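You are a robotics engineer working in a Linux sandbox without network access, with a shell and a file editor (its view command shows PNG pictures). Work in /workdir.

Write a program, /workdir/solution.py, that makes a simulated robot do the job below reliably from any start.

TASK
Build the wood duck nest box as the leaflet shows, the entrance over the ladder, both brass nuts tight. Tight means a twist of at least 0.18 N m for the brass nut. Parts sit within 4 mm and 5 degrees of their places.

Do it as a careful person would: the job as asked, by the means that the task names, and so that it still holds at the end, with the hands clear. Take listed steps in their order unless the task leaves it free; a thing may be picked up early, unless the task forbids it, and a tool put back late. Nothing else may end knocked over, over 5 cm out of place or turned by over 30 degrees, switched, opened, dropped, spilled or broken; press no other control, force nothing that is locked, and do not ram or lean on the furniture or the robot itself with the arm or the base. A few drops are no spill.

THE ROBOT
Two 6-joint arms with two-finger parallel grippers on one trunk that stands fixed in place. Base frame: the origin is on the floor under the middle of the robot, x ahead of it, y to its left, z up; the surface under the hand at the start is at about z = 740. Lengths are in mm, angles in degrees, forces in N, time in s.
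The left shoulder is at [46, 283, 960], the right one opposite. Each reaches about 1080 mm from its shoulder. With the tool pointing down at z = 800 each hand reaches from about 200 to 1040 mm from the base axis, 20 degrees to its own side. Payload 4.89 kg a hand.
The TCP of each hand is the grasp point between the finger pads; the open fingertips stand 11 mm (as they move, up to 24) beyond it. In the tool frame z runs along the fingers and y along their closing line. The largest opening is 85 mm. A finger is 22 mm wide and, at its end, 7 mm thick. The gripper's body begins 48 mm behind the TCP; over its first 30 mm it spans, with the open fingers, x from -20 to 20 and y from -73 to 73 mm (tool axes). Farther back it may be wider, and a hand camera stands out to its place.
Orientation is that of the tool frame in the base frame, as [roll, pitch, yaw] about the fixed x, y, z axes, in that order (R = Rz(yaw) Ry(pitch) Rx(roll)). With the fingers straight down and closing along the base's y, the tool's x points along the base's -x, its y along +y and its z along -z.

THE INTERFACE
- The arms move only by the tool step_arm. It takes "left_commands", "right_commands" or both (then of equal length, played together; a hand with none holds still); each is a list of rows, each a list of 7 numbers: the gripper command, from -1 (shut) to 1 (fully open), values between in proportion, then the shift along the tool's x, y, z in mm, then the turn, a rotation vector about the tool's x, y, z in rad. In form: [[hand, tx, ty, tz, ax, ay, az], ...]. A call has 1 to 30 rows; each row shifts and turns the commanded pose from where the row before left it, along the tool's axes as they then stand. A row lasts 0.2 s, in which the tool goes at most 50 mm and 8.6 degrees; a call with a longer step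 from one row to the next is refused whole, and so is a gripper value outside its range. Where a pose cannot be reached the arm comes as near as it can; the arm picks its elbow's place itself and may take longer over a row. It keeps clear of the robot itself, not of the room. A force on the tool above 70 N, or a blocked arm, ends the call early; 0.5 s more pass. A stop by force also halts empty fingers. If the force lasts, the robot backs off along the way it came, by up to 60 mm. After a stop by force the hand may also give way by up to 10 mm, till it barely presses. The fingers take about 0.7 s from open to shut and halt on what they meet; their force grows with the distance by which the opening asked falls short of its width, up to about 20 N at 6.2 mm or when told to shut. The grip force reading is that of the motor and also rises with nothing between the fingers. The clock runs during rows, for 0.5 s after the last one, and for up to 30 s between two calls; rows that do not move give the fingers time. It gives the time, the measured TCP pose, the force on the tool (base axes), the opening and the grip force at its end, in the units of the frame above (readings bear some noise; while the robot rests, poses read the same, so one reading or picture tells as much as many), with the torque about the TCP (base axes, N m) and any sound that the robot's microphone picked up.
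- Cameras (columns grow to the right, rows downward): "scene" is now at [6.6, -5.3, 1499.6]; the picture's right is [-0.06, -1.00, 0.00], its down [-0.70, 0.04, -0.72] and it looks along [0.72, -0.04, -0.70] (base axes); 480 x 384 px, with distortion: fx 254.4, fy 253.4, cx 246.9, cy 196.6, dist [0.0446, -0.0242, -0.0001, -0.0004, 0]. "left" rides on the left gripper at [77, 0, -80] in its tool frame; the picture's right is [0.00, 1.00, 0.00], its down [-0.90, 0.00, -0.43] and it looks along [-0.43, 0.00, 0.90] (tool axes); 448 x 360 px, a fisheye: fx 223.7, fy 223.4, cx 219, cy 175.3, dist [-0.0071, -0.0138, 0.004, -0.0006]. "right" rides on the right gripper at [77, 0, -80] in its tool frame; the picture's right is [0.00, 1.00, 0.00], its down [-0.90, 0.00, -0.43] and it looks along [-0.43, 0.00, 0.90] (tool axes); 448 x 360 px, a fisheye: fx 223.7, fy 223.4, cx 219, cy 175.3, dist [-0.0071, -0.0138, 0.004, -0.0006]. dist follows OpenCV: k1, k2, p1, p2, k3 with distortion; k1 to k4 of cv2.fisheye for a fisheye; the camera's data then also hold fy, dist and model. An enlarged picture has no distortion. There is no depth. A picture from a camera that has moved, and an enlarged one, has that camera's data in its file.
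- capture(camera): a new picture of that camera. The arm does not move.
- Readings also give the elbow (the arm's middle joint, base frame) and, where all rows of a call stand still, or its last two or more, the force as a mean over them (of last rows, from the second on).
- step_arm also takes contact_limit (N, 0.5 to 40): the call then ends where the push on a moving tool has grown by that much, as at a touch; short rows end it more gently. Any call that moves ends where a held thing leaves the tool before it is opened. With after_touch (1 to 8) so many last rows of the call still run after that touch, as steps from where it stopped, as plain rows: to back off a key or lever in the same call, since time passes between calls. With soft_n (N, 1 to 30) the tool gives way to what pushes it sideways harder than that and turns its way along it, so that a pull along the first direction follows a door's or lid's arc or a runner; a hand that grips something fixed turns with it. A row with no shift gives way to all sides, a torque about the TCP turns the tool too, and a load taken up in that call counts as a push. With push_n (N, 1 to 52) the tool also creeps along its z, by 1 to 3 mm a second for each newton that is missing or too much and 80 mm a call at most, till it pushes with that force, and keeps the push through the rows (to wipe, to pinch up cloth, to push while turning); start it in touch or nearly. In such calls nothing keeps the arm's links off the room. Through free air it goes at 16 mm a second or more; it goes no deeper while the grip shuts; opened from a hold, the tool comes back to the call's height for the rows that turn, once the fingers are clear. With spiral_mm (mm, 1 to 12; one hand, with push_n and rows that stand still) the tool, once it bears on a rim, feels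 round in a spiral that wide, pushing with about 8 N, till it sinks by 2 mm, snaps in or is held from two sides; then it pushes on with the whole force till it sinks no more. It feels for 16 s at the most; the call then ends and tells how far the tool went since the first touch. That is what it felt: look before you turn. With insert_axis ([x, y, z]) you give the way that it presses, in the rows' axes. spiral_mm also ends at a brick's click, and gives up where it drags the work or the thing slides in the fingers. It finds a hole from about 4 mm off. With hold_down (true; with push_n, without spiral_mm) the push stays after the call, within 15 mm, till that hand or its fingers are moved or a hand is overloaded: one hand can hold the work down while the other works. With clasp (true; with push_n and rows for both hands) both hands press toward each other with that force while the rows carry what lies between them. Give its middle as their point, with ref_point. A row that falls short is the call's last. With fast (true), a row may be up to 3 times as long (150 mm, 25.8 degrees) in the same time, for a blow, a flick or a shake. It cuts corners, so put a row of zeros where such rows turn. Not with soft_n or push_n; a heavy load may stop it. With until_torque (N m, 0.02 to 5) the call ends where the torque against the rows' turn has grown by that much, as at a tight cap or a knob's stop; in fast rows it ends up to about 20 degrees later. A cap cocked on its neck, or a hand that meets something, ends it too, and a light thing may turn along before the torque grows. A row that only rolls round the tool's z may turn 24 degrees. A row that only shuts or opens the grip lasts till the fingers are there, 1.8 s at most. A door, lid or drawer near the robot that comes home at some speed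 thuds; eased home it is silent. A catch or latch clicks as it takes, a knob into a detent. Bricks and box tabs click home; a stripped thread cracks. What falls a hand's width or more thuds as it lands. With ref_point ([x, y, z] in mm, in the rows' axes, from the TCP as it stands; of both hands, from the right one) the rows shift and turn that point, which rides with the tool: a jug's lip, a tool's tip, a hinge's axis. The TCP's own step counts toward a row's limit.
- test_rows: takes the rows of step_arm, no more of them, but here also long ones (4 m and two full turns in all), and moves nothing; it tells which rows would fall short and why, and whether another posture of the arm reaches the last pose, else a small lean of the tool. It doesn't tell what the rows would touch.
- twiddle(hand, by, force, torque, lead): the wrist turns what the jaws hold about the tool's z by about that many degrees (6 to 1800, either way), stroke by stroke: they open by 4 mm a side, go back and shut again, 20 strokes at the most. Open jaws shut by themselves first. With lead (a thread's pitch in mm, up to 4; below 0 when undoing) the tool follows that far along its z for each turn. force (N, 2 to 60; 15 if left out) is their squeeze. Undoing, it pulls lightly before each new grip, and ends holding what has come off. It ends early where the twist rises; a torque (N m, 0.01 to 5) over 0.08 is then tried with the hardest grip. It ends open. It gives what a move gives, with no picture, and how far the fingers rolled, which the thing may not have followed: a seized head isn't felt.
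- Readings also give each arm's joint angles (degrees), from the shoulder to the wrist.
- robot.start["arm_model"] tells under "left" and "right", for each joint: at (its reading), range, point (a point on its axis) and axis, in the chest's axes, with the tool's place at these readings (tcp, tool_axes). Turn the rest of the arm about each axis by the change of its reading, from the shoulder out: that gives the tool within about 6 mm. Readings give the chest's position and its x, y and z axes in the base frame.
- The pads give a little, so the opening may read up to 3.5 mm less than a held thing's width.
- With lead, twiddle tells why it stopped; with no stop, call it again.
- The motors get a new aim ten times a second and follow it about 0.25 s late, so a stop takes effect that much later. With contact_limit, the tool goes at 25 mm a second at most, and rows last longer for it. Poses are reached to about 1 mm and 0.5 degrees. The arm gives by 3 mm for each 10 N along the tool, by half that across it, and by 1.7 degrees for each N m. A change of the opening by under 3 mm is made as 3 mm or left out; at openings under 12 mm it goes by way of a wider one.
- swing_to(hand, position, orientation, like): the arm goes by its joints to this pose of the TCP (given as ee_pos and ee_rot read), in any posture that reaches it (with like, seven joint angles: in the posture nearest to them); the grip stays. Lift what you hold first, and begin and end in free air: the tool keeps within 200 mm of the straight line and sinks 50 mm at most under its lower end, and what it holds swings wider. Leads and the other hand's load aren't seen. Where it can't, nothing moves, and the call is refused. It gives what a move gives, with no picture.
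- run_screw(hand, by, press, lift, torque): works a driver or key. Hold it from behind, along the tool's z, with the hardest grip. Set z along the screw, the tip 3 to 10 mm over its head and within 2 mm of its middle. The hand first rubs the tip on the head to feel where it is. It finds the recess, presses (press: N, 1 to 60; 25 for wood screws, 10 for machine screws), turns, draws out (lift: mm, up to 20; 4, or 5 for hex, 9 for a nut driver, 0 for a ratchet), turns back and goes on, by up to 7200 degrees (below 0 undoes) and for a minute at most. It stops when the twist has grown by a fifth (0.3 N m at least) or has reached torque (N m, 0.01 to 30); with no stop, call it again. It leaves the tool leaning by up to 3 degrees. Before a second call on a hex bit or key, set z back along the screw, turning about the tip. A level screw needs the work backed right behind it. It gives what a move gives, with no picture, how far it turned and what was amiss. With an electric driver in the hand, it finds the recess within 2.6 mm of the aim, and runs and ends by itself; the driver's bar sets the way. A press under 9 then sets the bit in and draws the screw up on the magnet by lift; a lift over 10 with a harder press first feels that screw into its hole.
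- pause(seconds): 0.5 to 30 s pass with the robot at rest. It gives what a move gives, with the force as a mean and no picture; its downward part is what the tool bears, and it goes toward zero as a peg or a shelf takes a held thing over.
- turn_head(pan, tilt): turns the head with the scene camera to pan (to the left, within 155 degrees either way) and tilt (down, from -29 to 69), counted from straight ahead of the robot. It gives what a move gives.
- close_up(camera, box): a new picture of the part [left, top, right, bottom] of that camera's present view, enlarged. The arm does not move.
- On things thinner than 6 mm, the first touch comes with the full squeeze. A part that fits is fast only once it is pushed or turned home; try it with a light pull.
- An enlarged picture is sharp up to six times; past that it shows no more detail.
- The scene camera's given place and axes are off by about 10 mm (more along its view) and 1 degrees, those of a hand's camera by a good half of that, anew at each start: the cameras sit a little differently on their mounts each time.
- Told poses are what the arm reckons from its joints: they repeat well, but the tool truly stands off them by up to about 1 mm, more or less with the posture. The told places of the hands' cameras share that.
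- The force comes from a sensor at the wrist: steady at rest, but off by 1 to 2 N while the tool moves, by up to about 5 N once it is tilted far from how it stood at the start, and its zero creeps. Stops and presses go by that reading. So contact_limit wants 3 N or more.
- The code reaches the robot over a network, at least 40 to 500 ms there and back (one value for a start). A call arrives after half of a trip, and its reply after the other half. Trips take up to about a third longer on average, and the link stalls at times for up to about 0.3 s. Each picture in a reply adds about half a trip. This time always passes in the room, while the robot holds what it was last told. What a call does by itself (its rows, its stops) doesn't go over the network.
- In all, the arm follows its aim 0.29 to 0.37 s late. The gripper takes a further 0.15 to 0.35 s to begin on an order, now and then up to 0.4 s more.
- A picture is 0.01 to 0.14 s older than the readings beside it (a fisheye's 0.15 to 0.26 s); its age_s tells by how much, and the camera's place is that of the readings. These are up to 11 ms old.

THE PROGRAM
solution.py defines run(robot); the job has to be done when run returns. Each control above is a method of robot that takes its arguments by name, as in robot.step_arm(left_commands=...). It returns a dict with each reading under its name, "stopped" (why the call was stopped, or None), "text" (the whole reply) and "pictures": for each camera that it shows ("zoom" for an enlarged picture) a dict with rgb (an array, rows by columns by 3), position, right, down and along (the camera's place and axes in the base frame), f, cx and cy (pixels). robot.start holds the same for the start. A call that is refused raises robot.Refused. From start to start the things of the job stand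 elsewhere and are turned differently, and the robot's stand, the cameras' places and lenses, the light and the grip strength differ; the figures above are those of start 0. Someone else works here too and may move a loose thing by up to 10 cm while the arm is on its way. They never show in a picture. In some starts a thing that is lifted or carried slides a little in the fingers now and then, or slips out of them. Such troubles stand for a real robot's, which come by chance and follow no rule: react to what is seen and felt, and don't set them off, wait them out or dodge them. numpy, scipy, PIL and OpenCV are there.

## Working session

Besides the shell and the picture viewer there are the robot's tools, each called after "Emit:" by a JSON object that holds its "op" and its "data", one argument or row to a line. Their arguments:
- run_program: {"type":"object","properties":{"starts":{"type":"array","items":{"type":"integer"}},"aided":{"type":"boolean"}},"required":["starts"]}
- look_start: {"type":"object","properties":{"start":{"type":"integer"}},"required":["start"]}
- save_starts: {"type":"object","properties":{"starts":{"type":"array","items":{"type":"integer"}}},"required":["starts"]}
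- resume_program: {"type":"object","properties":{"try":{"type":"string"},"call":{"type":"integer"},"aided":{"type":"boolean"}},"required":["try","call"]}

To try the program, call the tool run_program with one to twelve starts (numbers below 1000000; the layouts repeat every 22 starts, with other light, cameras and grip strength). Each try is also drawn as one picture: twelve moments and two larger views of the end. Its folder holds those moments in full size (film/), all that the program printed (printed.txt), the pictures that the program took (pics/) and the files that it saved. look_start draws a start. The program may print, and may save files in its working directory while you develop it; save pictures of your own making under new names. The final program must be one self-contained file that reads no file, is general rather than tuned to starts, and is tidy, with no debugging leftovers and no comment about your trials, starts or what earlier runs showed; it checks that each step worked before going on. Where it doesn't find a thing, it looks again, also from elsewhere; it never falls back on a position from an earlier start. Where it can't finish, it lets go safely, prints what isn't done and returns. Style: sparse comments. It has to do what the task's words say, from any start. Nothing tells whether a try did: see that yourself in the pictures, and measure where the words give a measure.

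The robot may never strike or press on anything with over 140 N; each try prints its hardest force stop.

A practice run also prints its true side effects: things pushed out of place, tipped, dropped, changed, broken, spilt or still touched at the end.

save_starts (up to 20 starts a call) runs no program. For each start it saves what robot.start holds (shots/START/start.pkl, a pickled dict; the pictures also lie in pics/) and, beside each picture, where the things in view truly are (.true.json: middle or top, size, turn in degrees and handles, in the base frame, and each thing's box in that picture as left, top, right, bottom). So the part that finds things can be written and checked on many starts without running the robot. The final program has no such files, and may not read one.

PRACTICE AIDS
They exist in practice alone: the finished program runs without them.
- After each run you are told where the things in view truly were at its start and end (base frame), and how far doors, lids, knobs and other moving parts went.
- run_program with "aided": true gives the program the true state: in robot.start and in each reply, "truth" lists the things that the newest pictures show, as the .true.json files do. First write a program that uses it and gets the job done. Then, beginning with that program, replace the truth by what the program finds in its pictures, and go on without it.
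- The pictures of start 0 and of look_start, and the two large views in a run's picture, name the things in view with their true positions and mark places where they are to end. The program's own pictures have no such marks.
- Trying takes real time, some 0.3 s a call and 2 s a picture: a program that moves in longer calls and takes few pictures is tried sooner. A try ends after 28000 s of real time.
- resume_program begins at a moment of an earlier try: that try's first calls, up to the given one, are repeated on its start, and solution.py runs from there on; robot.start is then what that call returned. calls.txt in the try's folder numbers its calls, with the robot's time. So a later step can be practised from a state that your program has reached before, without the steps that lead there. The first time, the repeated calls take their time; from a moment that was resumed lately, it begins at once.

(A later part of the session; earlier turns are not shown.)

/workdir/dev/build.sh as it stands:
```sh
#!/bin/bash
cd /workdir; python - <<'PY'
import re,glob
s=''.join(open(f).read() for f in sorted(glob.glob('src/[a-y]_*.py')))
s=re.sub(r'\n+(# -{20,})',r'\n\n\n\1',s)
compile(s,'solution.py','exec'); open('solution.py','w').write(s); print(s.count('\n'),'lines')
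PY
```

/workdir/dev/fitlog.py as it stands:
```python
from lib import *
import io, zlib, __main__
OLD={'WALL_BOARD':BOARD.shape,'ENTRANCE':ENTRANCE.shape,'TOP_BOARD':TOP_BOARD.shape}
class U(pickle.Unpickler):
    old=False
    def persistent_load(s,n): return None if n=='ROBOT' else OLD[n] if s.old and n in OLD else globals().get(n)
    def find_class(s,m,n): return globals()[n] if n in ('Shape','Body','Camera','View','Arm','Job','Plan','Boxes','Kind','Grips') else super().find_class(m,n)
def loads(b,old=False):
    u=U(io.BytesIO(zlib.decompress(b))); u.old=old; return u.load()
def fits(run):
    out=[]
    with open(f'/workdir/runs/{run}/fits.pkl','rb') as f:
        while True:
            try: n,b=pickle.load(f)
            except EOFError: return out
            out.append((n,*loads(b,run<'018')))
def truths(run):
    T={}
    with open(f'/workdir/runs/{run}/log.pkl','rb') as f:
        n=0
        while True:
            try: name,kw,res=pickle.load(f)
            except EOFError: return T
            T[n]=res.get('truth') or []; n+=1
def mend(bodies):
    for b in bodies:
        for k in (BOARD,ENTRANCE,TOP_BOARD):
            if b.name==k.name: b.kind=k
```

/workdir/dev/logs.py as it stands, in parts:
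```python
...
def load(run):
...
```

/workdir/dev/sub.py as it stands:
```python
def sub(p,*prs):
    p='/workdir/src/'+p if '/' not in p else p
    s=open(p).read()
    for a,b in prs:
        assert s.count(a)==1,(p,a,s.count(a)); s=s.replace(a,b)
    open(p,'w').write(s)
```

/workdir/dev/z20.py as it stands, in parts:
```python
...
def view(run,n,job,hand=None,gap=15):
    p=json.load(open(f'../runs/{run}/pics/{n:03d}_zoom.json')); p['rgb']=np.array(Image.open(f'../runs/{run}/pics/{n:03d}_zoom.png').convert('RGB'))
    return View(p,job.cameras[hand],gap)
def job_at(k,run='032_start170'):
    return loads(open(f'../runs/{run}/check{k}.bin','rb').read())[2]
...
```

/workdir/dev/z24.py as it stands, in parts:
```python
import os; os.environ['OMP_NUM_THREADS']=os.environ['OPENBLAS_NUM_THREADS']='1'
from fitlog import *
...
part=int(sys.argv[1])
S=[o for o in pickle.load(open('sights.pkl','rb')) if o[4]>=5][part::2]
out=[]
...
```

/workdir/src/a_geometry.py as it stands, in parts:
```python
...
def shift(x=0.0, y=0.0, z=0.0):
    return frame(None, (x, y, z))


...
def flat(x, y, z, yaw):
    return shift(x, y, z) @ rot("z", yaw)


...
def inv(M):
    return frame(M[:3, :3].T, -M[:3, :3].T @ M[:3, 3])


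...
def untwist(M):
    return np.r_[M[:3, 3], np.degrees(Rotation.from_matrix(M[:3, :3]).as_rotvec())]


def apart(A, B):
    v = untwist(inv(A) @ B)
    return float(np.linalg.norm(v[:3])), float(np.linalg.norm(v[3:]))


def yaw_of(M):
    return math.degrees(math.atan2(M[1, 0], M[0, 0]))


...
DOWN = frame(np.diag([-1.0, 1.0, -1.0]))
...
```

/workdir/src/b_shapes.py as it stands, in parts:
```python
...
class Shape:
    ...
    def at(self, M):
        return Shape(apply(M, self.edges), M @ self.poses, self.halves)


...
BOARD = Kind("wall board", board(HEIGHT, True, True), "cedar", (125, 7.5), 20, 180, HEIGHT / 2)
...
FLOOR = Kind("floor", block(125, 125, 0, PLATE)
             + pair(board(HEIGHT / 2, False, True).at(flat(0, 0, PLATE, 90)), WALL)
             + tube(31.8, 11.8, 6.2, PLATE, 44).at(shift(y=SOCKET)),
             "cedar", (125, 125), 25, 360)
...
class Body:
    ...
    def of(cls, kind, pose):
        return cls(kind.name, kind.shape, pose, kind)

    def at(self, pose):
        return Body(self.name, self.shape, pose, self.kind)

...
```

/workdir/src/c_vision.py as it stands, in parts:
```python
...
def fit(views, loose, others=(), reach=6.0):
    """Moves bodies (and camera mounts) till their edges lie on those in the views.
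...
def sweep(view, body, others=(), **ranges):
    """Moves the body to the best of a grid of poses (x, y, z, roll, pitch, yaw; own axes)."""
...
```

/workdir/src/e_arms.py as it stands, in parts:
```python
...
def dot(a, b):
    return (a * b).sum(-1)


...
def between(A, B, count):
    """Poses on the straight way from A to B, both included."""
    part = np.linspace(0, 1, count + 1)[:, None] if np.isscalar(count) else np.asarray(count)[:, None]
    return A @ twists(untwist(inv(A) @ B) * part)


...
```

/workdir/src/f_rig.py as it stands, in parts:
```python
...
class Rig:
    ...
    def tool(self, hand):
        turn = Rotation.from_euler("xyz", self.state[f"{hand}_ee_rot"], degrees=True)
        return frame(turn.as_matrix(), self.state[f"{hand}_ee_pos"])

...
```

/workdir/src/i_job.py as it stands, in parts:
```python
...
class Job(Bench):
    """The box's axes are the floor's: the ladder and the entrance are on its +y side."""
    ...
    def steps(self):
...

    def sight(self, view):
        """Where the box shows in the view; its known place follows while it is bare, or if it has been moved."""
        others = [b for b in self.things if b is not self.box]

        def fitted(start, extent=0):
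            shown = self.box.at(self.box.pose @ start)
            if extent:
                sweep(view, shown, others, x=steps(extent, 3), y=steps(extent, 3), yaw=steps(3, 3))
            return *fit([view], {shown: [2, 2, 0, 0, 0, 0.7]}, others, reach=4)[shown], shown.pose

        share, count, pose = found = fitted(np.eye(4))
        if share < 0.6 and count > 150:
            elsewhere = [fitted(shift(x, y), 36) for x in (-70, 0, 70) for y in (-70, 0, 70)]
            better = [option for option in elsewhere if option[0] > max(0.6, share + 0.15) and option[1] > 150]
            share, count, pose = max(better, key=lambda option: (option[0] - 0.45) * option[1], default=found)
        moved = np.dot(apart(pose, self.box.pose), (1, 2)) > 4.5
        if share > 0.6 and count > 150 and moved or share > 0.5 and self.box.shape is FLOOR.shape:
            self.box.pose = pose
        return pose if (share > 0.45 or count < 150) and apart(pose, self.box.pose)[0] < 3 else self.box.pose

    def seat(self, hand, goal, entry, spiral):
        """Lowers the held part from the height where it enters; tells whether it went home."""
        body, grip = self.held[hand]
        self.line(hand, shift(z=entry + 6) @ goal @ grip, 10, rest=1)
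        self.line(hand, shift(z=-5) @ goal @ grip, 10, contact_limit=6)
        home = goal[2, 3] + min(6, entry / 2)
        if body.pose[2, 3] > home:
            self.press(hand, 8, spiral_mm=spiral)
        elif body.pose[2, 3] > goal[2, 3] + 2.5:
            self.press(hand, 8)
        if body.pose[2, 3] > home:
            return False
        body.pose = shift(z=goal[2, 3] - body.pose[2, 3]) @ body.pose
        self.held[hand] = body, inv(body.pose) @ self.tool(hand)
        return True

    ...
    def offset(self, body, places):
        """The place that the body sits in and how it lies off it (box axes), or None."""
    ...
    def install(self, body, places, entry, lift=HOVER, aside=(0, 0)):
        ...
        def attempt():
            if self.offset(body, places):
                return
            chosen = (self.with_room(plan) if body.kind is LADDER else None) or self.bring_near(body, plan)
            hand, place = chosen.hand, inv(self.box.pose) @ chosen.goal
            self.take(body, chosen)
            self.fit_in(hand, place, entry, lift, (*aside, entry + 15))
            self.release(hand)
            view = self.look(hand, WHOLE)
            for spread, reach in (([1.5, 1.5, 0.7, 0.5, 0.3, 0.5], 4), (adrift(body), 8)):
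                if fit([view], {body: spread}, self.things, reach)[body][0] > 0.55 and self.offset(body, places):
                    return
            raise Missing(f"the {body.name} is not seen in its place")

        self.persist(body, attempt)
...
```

```bash
cd /workdir; cp -r src src_bak_1815; cd dev; PYTHONPATH=. python - <<'E'
from sub import sub
sub('i_job.py',('''        def fitted(start, extent=0):
            shown = self.box.at(self.box.pose @ start)
            if extent:
                sweep(view, shown, others, x=steps(extent, 3), y=steps(extent, 3), yaw=steps(3, 3))
            return *fit([view], {shown: [2, 2, 0, 0, 0, 0.7]}, others, reach=4)[shown], shown.pose

        share, count, pose = found = fitted(np.eye(4))
        if share < 0.6 and count > 150:
            elsewhere = [fitted(shift(x, y), 36) for x in (-70, 0, 70) for y in (-70, 0, 70)]
            better = [option for option in elsewhere if option[0] > max(0.6, share + 0.15) and option[1] > 150]
            share, count, pose = max(better, key=lambda option: (option[0] - 0.45) * option[1], default=found)
        moved = np.dot(apart(pose, self.box.pose), (1, 2)) > 4.5
        if share > 0.6 and count > 150 and moved or share > 0.5 and self.box.shape is FLOOR.shape:
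            self.box.pose = pose
        return pose if (share > 0.45 or count < 150) and apart(pose, self.box.pose)[0] < 3 else self.box.pose
''','''        def fitted(x=0, y=0, moves=None, turns=None):
            shown = self.box.at(self.box.pose @ shift(x, y))
            if moves is not None:
                sweep(view, shown, others, x=moves, y=moves, yaw=turns)
            return *fit([view], {shown: [2, 2, 0, 0, 0, 0.7]}, others, reach=4)[shown], shown.pose

        share, count, pose = found = fitted()
        options = [(fitted(0, 0, steps(10, 2), steps(3, 1)), max(0.42, share + 0.06))] if count > 150 else []
        if options and share < 0.6:
            options += [(fitted(x, y, steps(36, 3), steps(3, 3)), max(0.6, share + 0.15))
                        for x in (-70, 0, 70) for y in (-70, 0, 70)]
        better = [option for option, needed in options if option[0] > needed and option[1] > 150]
        share, count, pose = max(better, key=lambda option: (option[0] - 0.45) * option[1], default=found)
        sure, (distance, angle) = better or share > 0.6 and count > 150, apart(pose, self.box.pose)
        if sure and distance + 2 * angle > 4.5 or share > 0.5 and self.box.shape is FLOOR.shape:
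            self.box.pose = pose
        return pose if sure or (share > 0.45 or count < 150) and distance < 3 else self.box.pose
'''),('''and self.offset(body, places):
                    return
            raise Missing''','''and self.offset(body, places):
                    return
                self.sight(view)
            raise Missing'''))
E
cat > z26.py <<'E'
import os; os.environ['OMP_NUM_THREADS']=os.environ['OPENBLAS_NUM_THREADS']='1'
from fitlog import *
import textwrap,re,types
cv2.setNumThreads(1)
src=open('../src_bak_1815/i_job.py').read(); exec(textwrap.dedent(src[src.index('    def sight'):src.index('    def seat')]).replace('def sight','def old_sight'))
part=int(sys.argv[1])
S=[o for o in pickle.load(open('sights.pkl','rb')) if o[4]>=5 and 'seat True' in o[3]]
rng=np.random.default_rng(0)
S=[o for o in S if rng.random()<(0.5 if o[2]<0.63 else 0.06)][part::2]
rng=np.random.default_rng(part); out=[]
for run,n,share,nxt,step,b in S:
    views,loose,others,reach=loads(b); box,=loose; view=views[0]; known=box.pose
    job=types.SimpleNamespace(box=box,things=others+[box]); ref=Job.sight(job,view)
    for lo,hi in ((3,6),(6,11),(12,95)):
        a=rng.uniform(0,6.283); r=rng.uniform(lo,hi); start=ref@flat(r*np.cos(a),r*np.sin(a),0,rng.uniform(-2,2)); row=[lo,step]
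        for f in (old_sight,Job.sight):
            box.pose=start; shown=f(job,view); aim=between(box.pose,shown,[.5])[0]; row.append(np.dot(apart(aim,ref),(1,2)))
        out.append(row)
pickle.dump(out,open(f'z26_{part}.pkl','wb')); print(len(out))
E
time (python z26.py 0 & python z26.py 1; wait); python - <<'E'
import pickle,numpy as np
a=np.array(pickle.load(open('z26_0.pkl','rb'))+pickle.load(open('z26_1.pkl','rb')))
for lo in (3,6,12):
    for nm,m in (('walls',a[:,1]<=18),('top',a[:,1]>18)):
        b=a[(a[:,0]==lo)&m]; print(lo,nm,len(b),'old median %.1f >4: %.2f'%(np.median(b[:,2]),(b[:,2]>4).mean()),'new median %.1f >4: %.2f'%(np.median(b[:,3]),(b[:,3]>4).mean()))
E
```

```text
108
108
3 walls 57 old median 4.3 >4: 0.56 new median 1.2 >4: 0.18
3 top 15 old median 6.2 >4: 0.73 new median 1.0 >4: 0.33
6 walls 57 old median 2.6 >4: 0.42 new median 0.4 >4: 0.12
6 top 15 old median 9.3 >4: 0.73 new median 0.6 >4: 0.27
12 walls 57 old median 1.9 >4: 0.37 new median 1.9 >4: 0.37
12 top 15 old median 56.4 >4: 0.73 new median 56.4 >4: 0.73
real	6m9.765s
user	11m38.306s
sys	0m1.305s
```

```bash
cd /workdir/dev; cp ../src/i_job.py /tmp/i_job_a.py; PYTHONPATH=. python - <<'E'
from sub import sub
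sub('i_job.py',('''        def fitted(x=0, y=0, moves=None, turns=None):
            shown = self.box.at(self.box.pose @ shift(x, y))
            if moves is not None:
                sweep(view, shown, others, x=moves, y=moves, yaw=turns)
''','''        def fitted(start, *sweeps):
            shown = self.box.at(self.box.pose @ start)
            for moves, turns in sweeps:
                sweep(view, shown, others, x=moves, y=moves, yaw=turns)
'''),('''        share, count, pose = found = fitted()
        options = [(fitted(0, 0, steps(10, 2), steps(3, 1)), max(0.42, share + 0.06))] if count > 150 else []
        if options and share < 0.6:
            options += [(fitted(x, y, steps(36, 3), steps(3, 3)), max(0.6, share + 0.15))
''','''        coarse, fine = (steps(36, 3), steps(3, 3)), (steps(10, 2), steps(3, 1))
        share, count, pose = found = fitted(np.eye(4))
        options = [(fitted(np.eye(4), fine), max(0.42, share + 0.06))] if count > 150 else []
        if options and share < 0.6:
            options += [(fitted(shift(x, y), coarse, fine), max(0.6, share + 0.15))
'''))
E
sed -e "s/for lo,hi in ((3,6),(6,11),(12,95)):/for lo,hi in ((3,6),(6,11),(12,95)):/" -e "s/        for f in (old_sight,Job.sight):/        if lo<12: continue\n        for f in (Job.sight,):/" -e "s/row.append(np.dot(apart(aim,ref),(1,2)))/row+=[np.dot(apart(aim,ref),(1,2)),r,share,*fit([view],{(t:=box.at(start)):[2,2,0,0,0,.7]},others,4)[t]]/" -e "s/z26_/z27_/" z26.py > z27.py
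time (python z27.py 0 & python z27.py 1; wait); python - <<'E'
import pickle,numpy as np
np.set_printoptions(precision=2,suppress=True)
a=np.array(pickle.load(open('z27_0.pkl','rb'))+pickle.load(open('z27_1.pkl','rb')))
for nm,m in (('walls',a[:,1]<=18),('top',a[:,1]>18)):
    b=a[m]; print(nm,len(b),'median %.1f >4: %.2f'%(np.median(b[:,2]),(b[:,2]>4).mean()))
print(a[a[:,2]>4][:,1:])
E
```

```text
36
36
walls 57 median 0.4 >4: 0.25
top 15 median 56.4 >4: 0.73
[[ 17.    57.12  55.6    0.54   0.19 754.  ]
 [ 21.   135.73  40.05   0.55   0.31 436.  ]
 [ 12.    67.63  64.22   0.42   0.24 989.  ]
 [ 17.    23.37  21.54   0.64   0.3  566.  ]
 [  8.    35.55  33.49   0.59   0.31 682.  ]
 [ 14.    60.21  58.52   0.58   0.23 859.  ]
 [ 21.   135.38  82.41   0.57   0.21 238.  ]
 [  8.    45.67  42.3    0.58   0.27 648.  ]
 [ 16.    44.17  43.6    0.6    0.16 865.  ]
 [ 13.    90.82  88.83   0.61   0.22 645.  ]
 [ 21.   134.68  61.99   0.56   0.21 270.  ]
 [ 20.    20.79  17.84   0.91   0.04 160.  ]
 [ 22.    56.44  54.12   0.55   0.11 385.  ]
 [ 17.    63.68  60.66   0.78   0.19 528.  ]
 [ 11.     7.1   12.59   0.54   0.35 613.  ]
 [ 17.    17.56  24.49   0.62   0.26 611.  ]
 [  8.    86.78  85.5    0.57   0.14 904.  ]
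 [ 17.    78.63  76.3    0.57   0.29 435.  ]
 [ 20.    48.17  44.38   0.73   0.   120.  ]
 [ 21.   136.52  42.86   0.5    0.27 377.  ]
 [ 20.    56.77  55.93   0.72   0.18  17.  ]
 [ 15.    66.07  62.34   0.52   0.18 269.  ]
 [ 21.    66.72  63.65   0.46   0.21 303.  ]
 [ 21.    80.63  77.3    0.61   0.13 217.  ]
 [ 20.    32.72  32.75   0.62   0.31  59.  ]]
real	2m1.719s
user	3m50.031s
sys	0m1.225s
```

```bash
cd /workdir/dev; cat > z28.py <<'E'
import os; os.environ['OMP_NUM_THREADS']=os.environ['OPENBLAS_NUM_THREADS']='1'
from fitlog import *
import textwrap,re,types
cv2.setNumThreads(1)
src=open('../src_bak_1815/i_job.py').read(); exec(textwrap.dedent(src[src.index('    def sight'):src.index('    def seat')]).replace('def sight','def old_sight'))
part=int(sys.argv[1]); lim=float(sys.argv[2])
S=[o for o in pickle.load(open('sights.pkl','rb')) if o[2]<lim][part::2]
for run,n,share,nxt,step,b in S:
    views,loose,others,reach=loads(b); box,=loose; view=views[0]; known=box.pose
    job=types.SimpleNamespace(box=box,things=others+[box]); row=[]
    for f in (old_sight,Job.sight):
        box.pose=known; shown=f(job,view); row+=[untwist(inv(known)@box.pose)[[0,1,5]].round(1),untwist(inv(known)@shown)[[0,1,5]].round(1)]
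    if step>1 and (np.abs(row[0]).sum() or np.abs(row[2]).sum()) or np.abs(row[3]).sum()>5: print(run,n,step,share,'old',row[0],'new',row[2],row[3],nxt[5:40],flush=True)
print(len(S))
E
time (python z28.py 0 0.62 > a0.txt & python z28.py 1 0.62 > a1.txt; wait); sort a0.txt a1.txt
```

```text
024_start89 83 1 0.15 old [-64.6 -29.4   0.2] new [-64.6 -29.4   0.2] [-64.6 -29.4   0.2]   seat True [0.0 -0.5 -1.5 -0.3 -0.
024_start94 185 10 0.52 old [-0.5 -8.  -1.9] new [-0.5 -8.1 -1.9] [-0.5 -8.1 -1.9]   seat False [1.1 -3.9 19.5 0.8 -1.
024_start94 190 10 0.58 old [ 3.2 -9.2 -0.8] new [ 3.2 -9.1 -1. ] [ 3.2 -9.1 -1. ]   seat False [-3.5 0.8 18.8 -0.4 -0
024_start94 195 10 0.54 old [0. 0. 0.] new [ 2.1 -5.5 -1.7] [ 2.1 -5.5 -1.7]   seat False [-3.4 0.7 21.0 0.2 -1.
024_start94 200 10 0.48 old [ 2.7 -5.7 -1.3] new [ 2.6 -5.7 -1.4] [ 2.6 -5.7 -1.4]   seat False [-1.6 -3.1 12.5 1.1 -3
024_start94 241 10 0.35 old [ 5.4 -6.4 -0.1] new [ 4.3 -6.4 -1.1] [ 4.3 -6.4 -1.1]   seat False [-2.9 0.0 19.2 0.7 -1.
024_start94 292 12 0.42 old [0. 0. 0.] new [-0.7 -4.9 -0.4] [-0.7 -4.9 -0.4]   seat True [-0.2 0.9 -0.0 0.0 -0.0
025_start96 171 12 0.55 old [0. 0. 0.] new [ 0.5 -4.  -0.9] [ 0.5 -4.  -0.9]   seat False [-0.3 0.5 26.5 0.3 0.1
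025_start96 176 12 0.57 old [0. 0. 0.] new [-0.9 -3.5 -1.9] [-0.9 -3.5 -1.9]   seat True [0.0 0.6 -0.0 0.2 0.1 -
025_start99 167 8 0.4 old [ 3.2  3.1 -2.7] new [ 1.8  1.2 -2.9] [ 1.8  1.2 -2.9]   seat True [0.1 -0.4 -0.0 -0.2 -0.
029_start144 307 22 0.61 old [0. 0. 0.] new [ 2.2 -0.3 -1.2] [ 2.2 -0.3 -1.2]   seat True [0.7 -0.1 -0.0 -0.1 0.1
029_start145 94 1 0.11 old [-23.   45.7  -0.9] new [-23.   45.7  -1. ] [-23.   45.7  -1. ]   seat True [-0.0 0.1 -0.3 -0.0 -0.
032_start170 153 11 0.51 old [0. 0. 0.] new [-0.6 -2.4 -1.3] [-0.6 -2.4 -1.3]   seat True [0.3 0.0 -0.0 -0.1 -0.1
40
41
real	2m7.469s
user	4m8.636s
sys	0m1.117s
```

```bash
cd /workdir/dev; cat > z29.py <<'E'
from z20 import *
for k,hand,ns,gx in ((8,'left',[160,166],-11),(9,'left',[202,208,241,247],-55),(10,'right',[261],-11),(11,'right',[274,280],-11),(11,'left',[302,307,313],-11),(12,'left',[327,332],-11)):
    for n in ns:
        job=job_at(k); v=view('031_start170',n,job,hand)
        held=Body.of(BOARD,v.tool@inv(shift(gx,0,105.5)@DOWN)); job.things=[job.box,held]
        shown=job.sight(v); print(n,'box',job.box.pose[:2,3].round(1),round(yaw_of(job.box.pose),1),'shown',shown[:2,3].round(1),round(yaw_of(shown),1))
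E
python z29.py; sed -n '/def sight/,/def seat/p' ../src/i_job.py
```

```text
160 box [686.5 116. ] -0.1 shown [685.1 116.6] 0.2
166 box [686.5 116. ] -0.1 shown [685.7 115.8] 0.0
202 box [685.  112.1] -0.3 shown [685.  112.1] -0.3
208 box [686.5 116. ] -0.1 shown [685.  114.3] -0.4
241 box [684.5 112.1] -0.2 shown [684.5 112.1] -0.2
247 box [686.5 116. ] -0.1 shown [685. 112.] -0.1
261 box [683.9 113.4] -1.2 shown [683.9 113.4] -1.2
274 box [684.  113.5] -1.3 shown [684.  113.5] -1.3
280 box [686.5 116. ] -0.1 shown [685.2 114.7] -0.5
302 box [681.  113.4] -2.1 shown [681.  113.4] -2.1
307 box [679.3 113. ] -1.7 shown [679.3 113. ] -1.7
313 box [681.2 112.8] -1.3 shown [681.2 112.8] -1.3
327 box [682.6 112. ] -1.4 shown [682.6 112. ] -1.4
332 box [682.4 110.8] -2.0 shown [682.4 110.8] -2.0
    def sight(self, view):
        """Where the box shows in the view; its known place follows while it is bare, or if it has been moved."""
        others = [b for b in self.things if b is not self.box]

        def fitted(start, *sweeps):
            shown = self.box.at(self.box.pose @ start)
            for moves, turns in sweeps:
                sweep(view, shown, others, x=moves, y=moves, yaw=turns)
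            return *fit([view], {shown: [2, 2, 0, 0, 0, 0.7]}, others, reach=4)[shown], shown.pose

        coarse, fine = (steps(36, 3), steps(3, 3)), (steps(10, 2), steps(3, 1))
        share, count, pose = found = fitted(np.eye(4))
        options = [(fitted(np.eye(4), fine), max(0.42, share + 0.06))] if count > 150 else []
        if options and share < 0.6:
            options += [(fitted(shift(x, y), coarse, fine), max(0.6, share + 0.15))
                        for x in (-70, 0, 70) for y in (-70, 0, 70)]
        better = [option for option, needed in options if option[0] > needed and option[1] > 150]
        share, count, pose = max(better, key=lambda option: (option[0] - 0.45) * option[1], default=found)
        sure, (distance, angle) = better or share > 0.6 and count > 150, apart(pose, self.box.pose)
        if sure and distance + 2 * angle > 4.5 or share > 0.5 and self.box.shape is FLOOR.shape:
            self.box.pose = pose
        return pose if sure or (share > 0.45 or count < 150) and distance < 3 else self.box.pose

    def seat(self, hand, goal, entry, spiral):
```

```bash
cd /workdir/dev; PYTHONPATH=. python - <<'E'
from sub import sub
sub('i_job.py',('''        sure, (distance, angle) = better or share > 0.6 and count > 150, apart(pose, self.box.pose)
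''','''        sure = bool(better) or share > 0.6 and count > 150
        distance, angle = apart(pose, self.box.pose)
'''))
E
python z29.py | head -4; cd ..; dev/build.sh; diff final_v2.py solution.py; python -m pyflakes solution.py 2>/dev/null | head; awk 'length>120' solution.py | wc -l; cp solution.py final_v3.py
```

```text
160 box [686.5 116. ] -0.1 shown [685.1 116.6] 0.2
166 box [686.5 116. ] -0.1 shown [685.7 115.8] 0.0
202 box [685.  112.1] -0.3 shown [685.  112.1] -0.3
208 box [686.5 116. ] -0.1 shown [685.  114.3] -0.4
2132 lines
1912c1912
<         def fitted(start, extent=0):
---
>         def fitted(start, *sweeps):
1914,1915c1914,1915
<             if extent:
<                 sweep(view, shown, others, x=steps(extent, 3), y=steps(extent, 3), yaw=steps(3, 3))
---
>             for moves, turns in sweeps:
>                 sweep(view, shown, others, x=moves, y=moves, yaw=turns)
1917a1918
>         coarse, fine = (steps(36, 3), steps(3, 3)), (steps(10, 2), steps(3, 1))
1919,1924c1920,1928
<         if share < 0.6 and count > 150:
<             elsewhere = [fitted(shift(x, y), 36) for x in (-70, 0, 70) for y in (-70, 0, 70)]
<             better = [option for option in elsewhere if option[0] > max(0.6, share + 0.15) and option[1] > 150]
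<             share, count, pose = max(better, key=lambda option: (option[0] - 0.45) * option[1], default=found)
<         moved = np.dot(apart(pose, self.box.pose), (1, 2)) > 4.5
<         if share > 0.6 and count > 150 and moved or share > 0.5 and self.box.shape is FLOOR.shape:
---
>         options = [(fitted(np.eye(4), fine), max(0.42, share + 0.06))] if count > 150 else []
>         if options and share < 0.6:
>             options += [(fitted(shift(x, y), coarse, fine), max(0.6, share + 0.15))
>                         for x in (-70, 0, 70) for y in (-70, 0, 70)]
>         better = [option for option, needed in options if option[0] > needed and option[1] > 150]
>         share, count, pose = max(better, key=lambda option: (option[0] - 0.45) * option[1], default=found)
>         sure = bool(better) or share > 0.6 and count > 150
>         distance, angle = apart(pose, self.box.pose)
>         if sure and distance + 2 * angle > 4.5 or share > 0.5 and self.box.shape is FLOOR.shape:
1926c1930
<         return pose if (share > 0.45 or count < 150) and apart(pose, self.box.pose)[0] < 3 else self.box.pose
---
>         return pose if sure or (share > 0.45 or count < 150) and distance < 3 else self.box.pose
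1986a1991
>                 self.sight(view)
0
```

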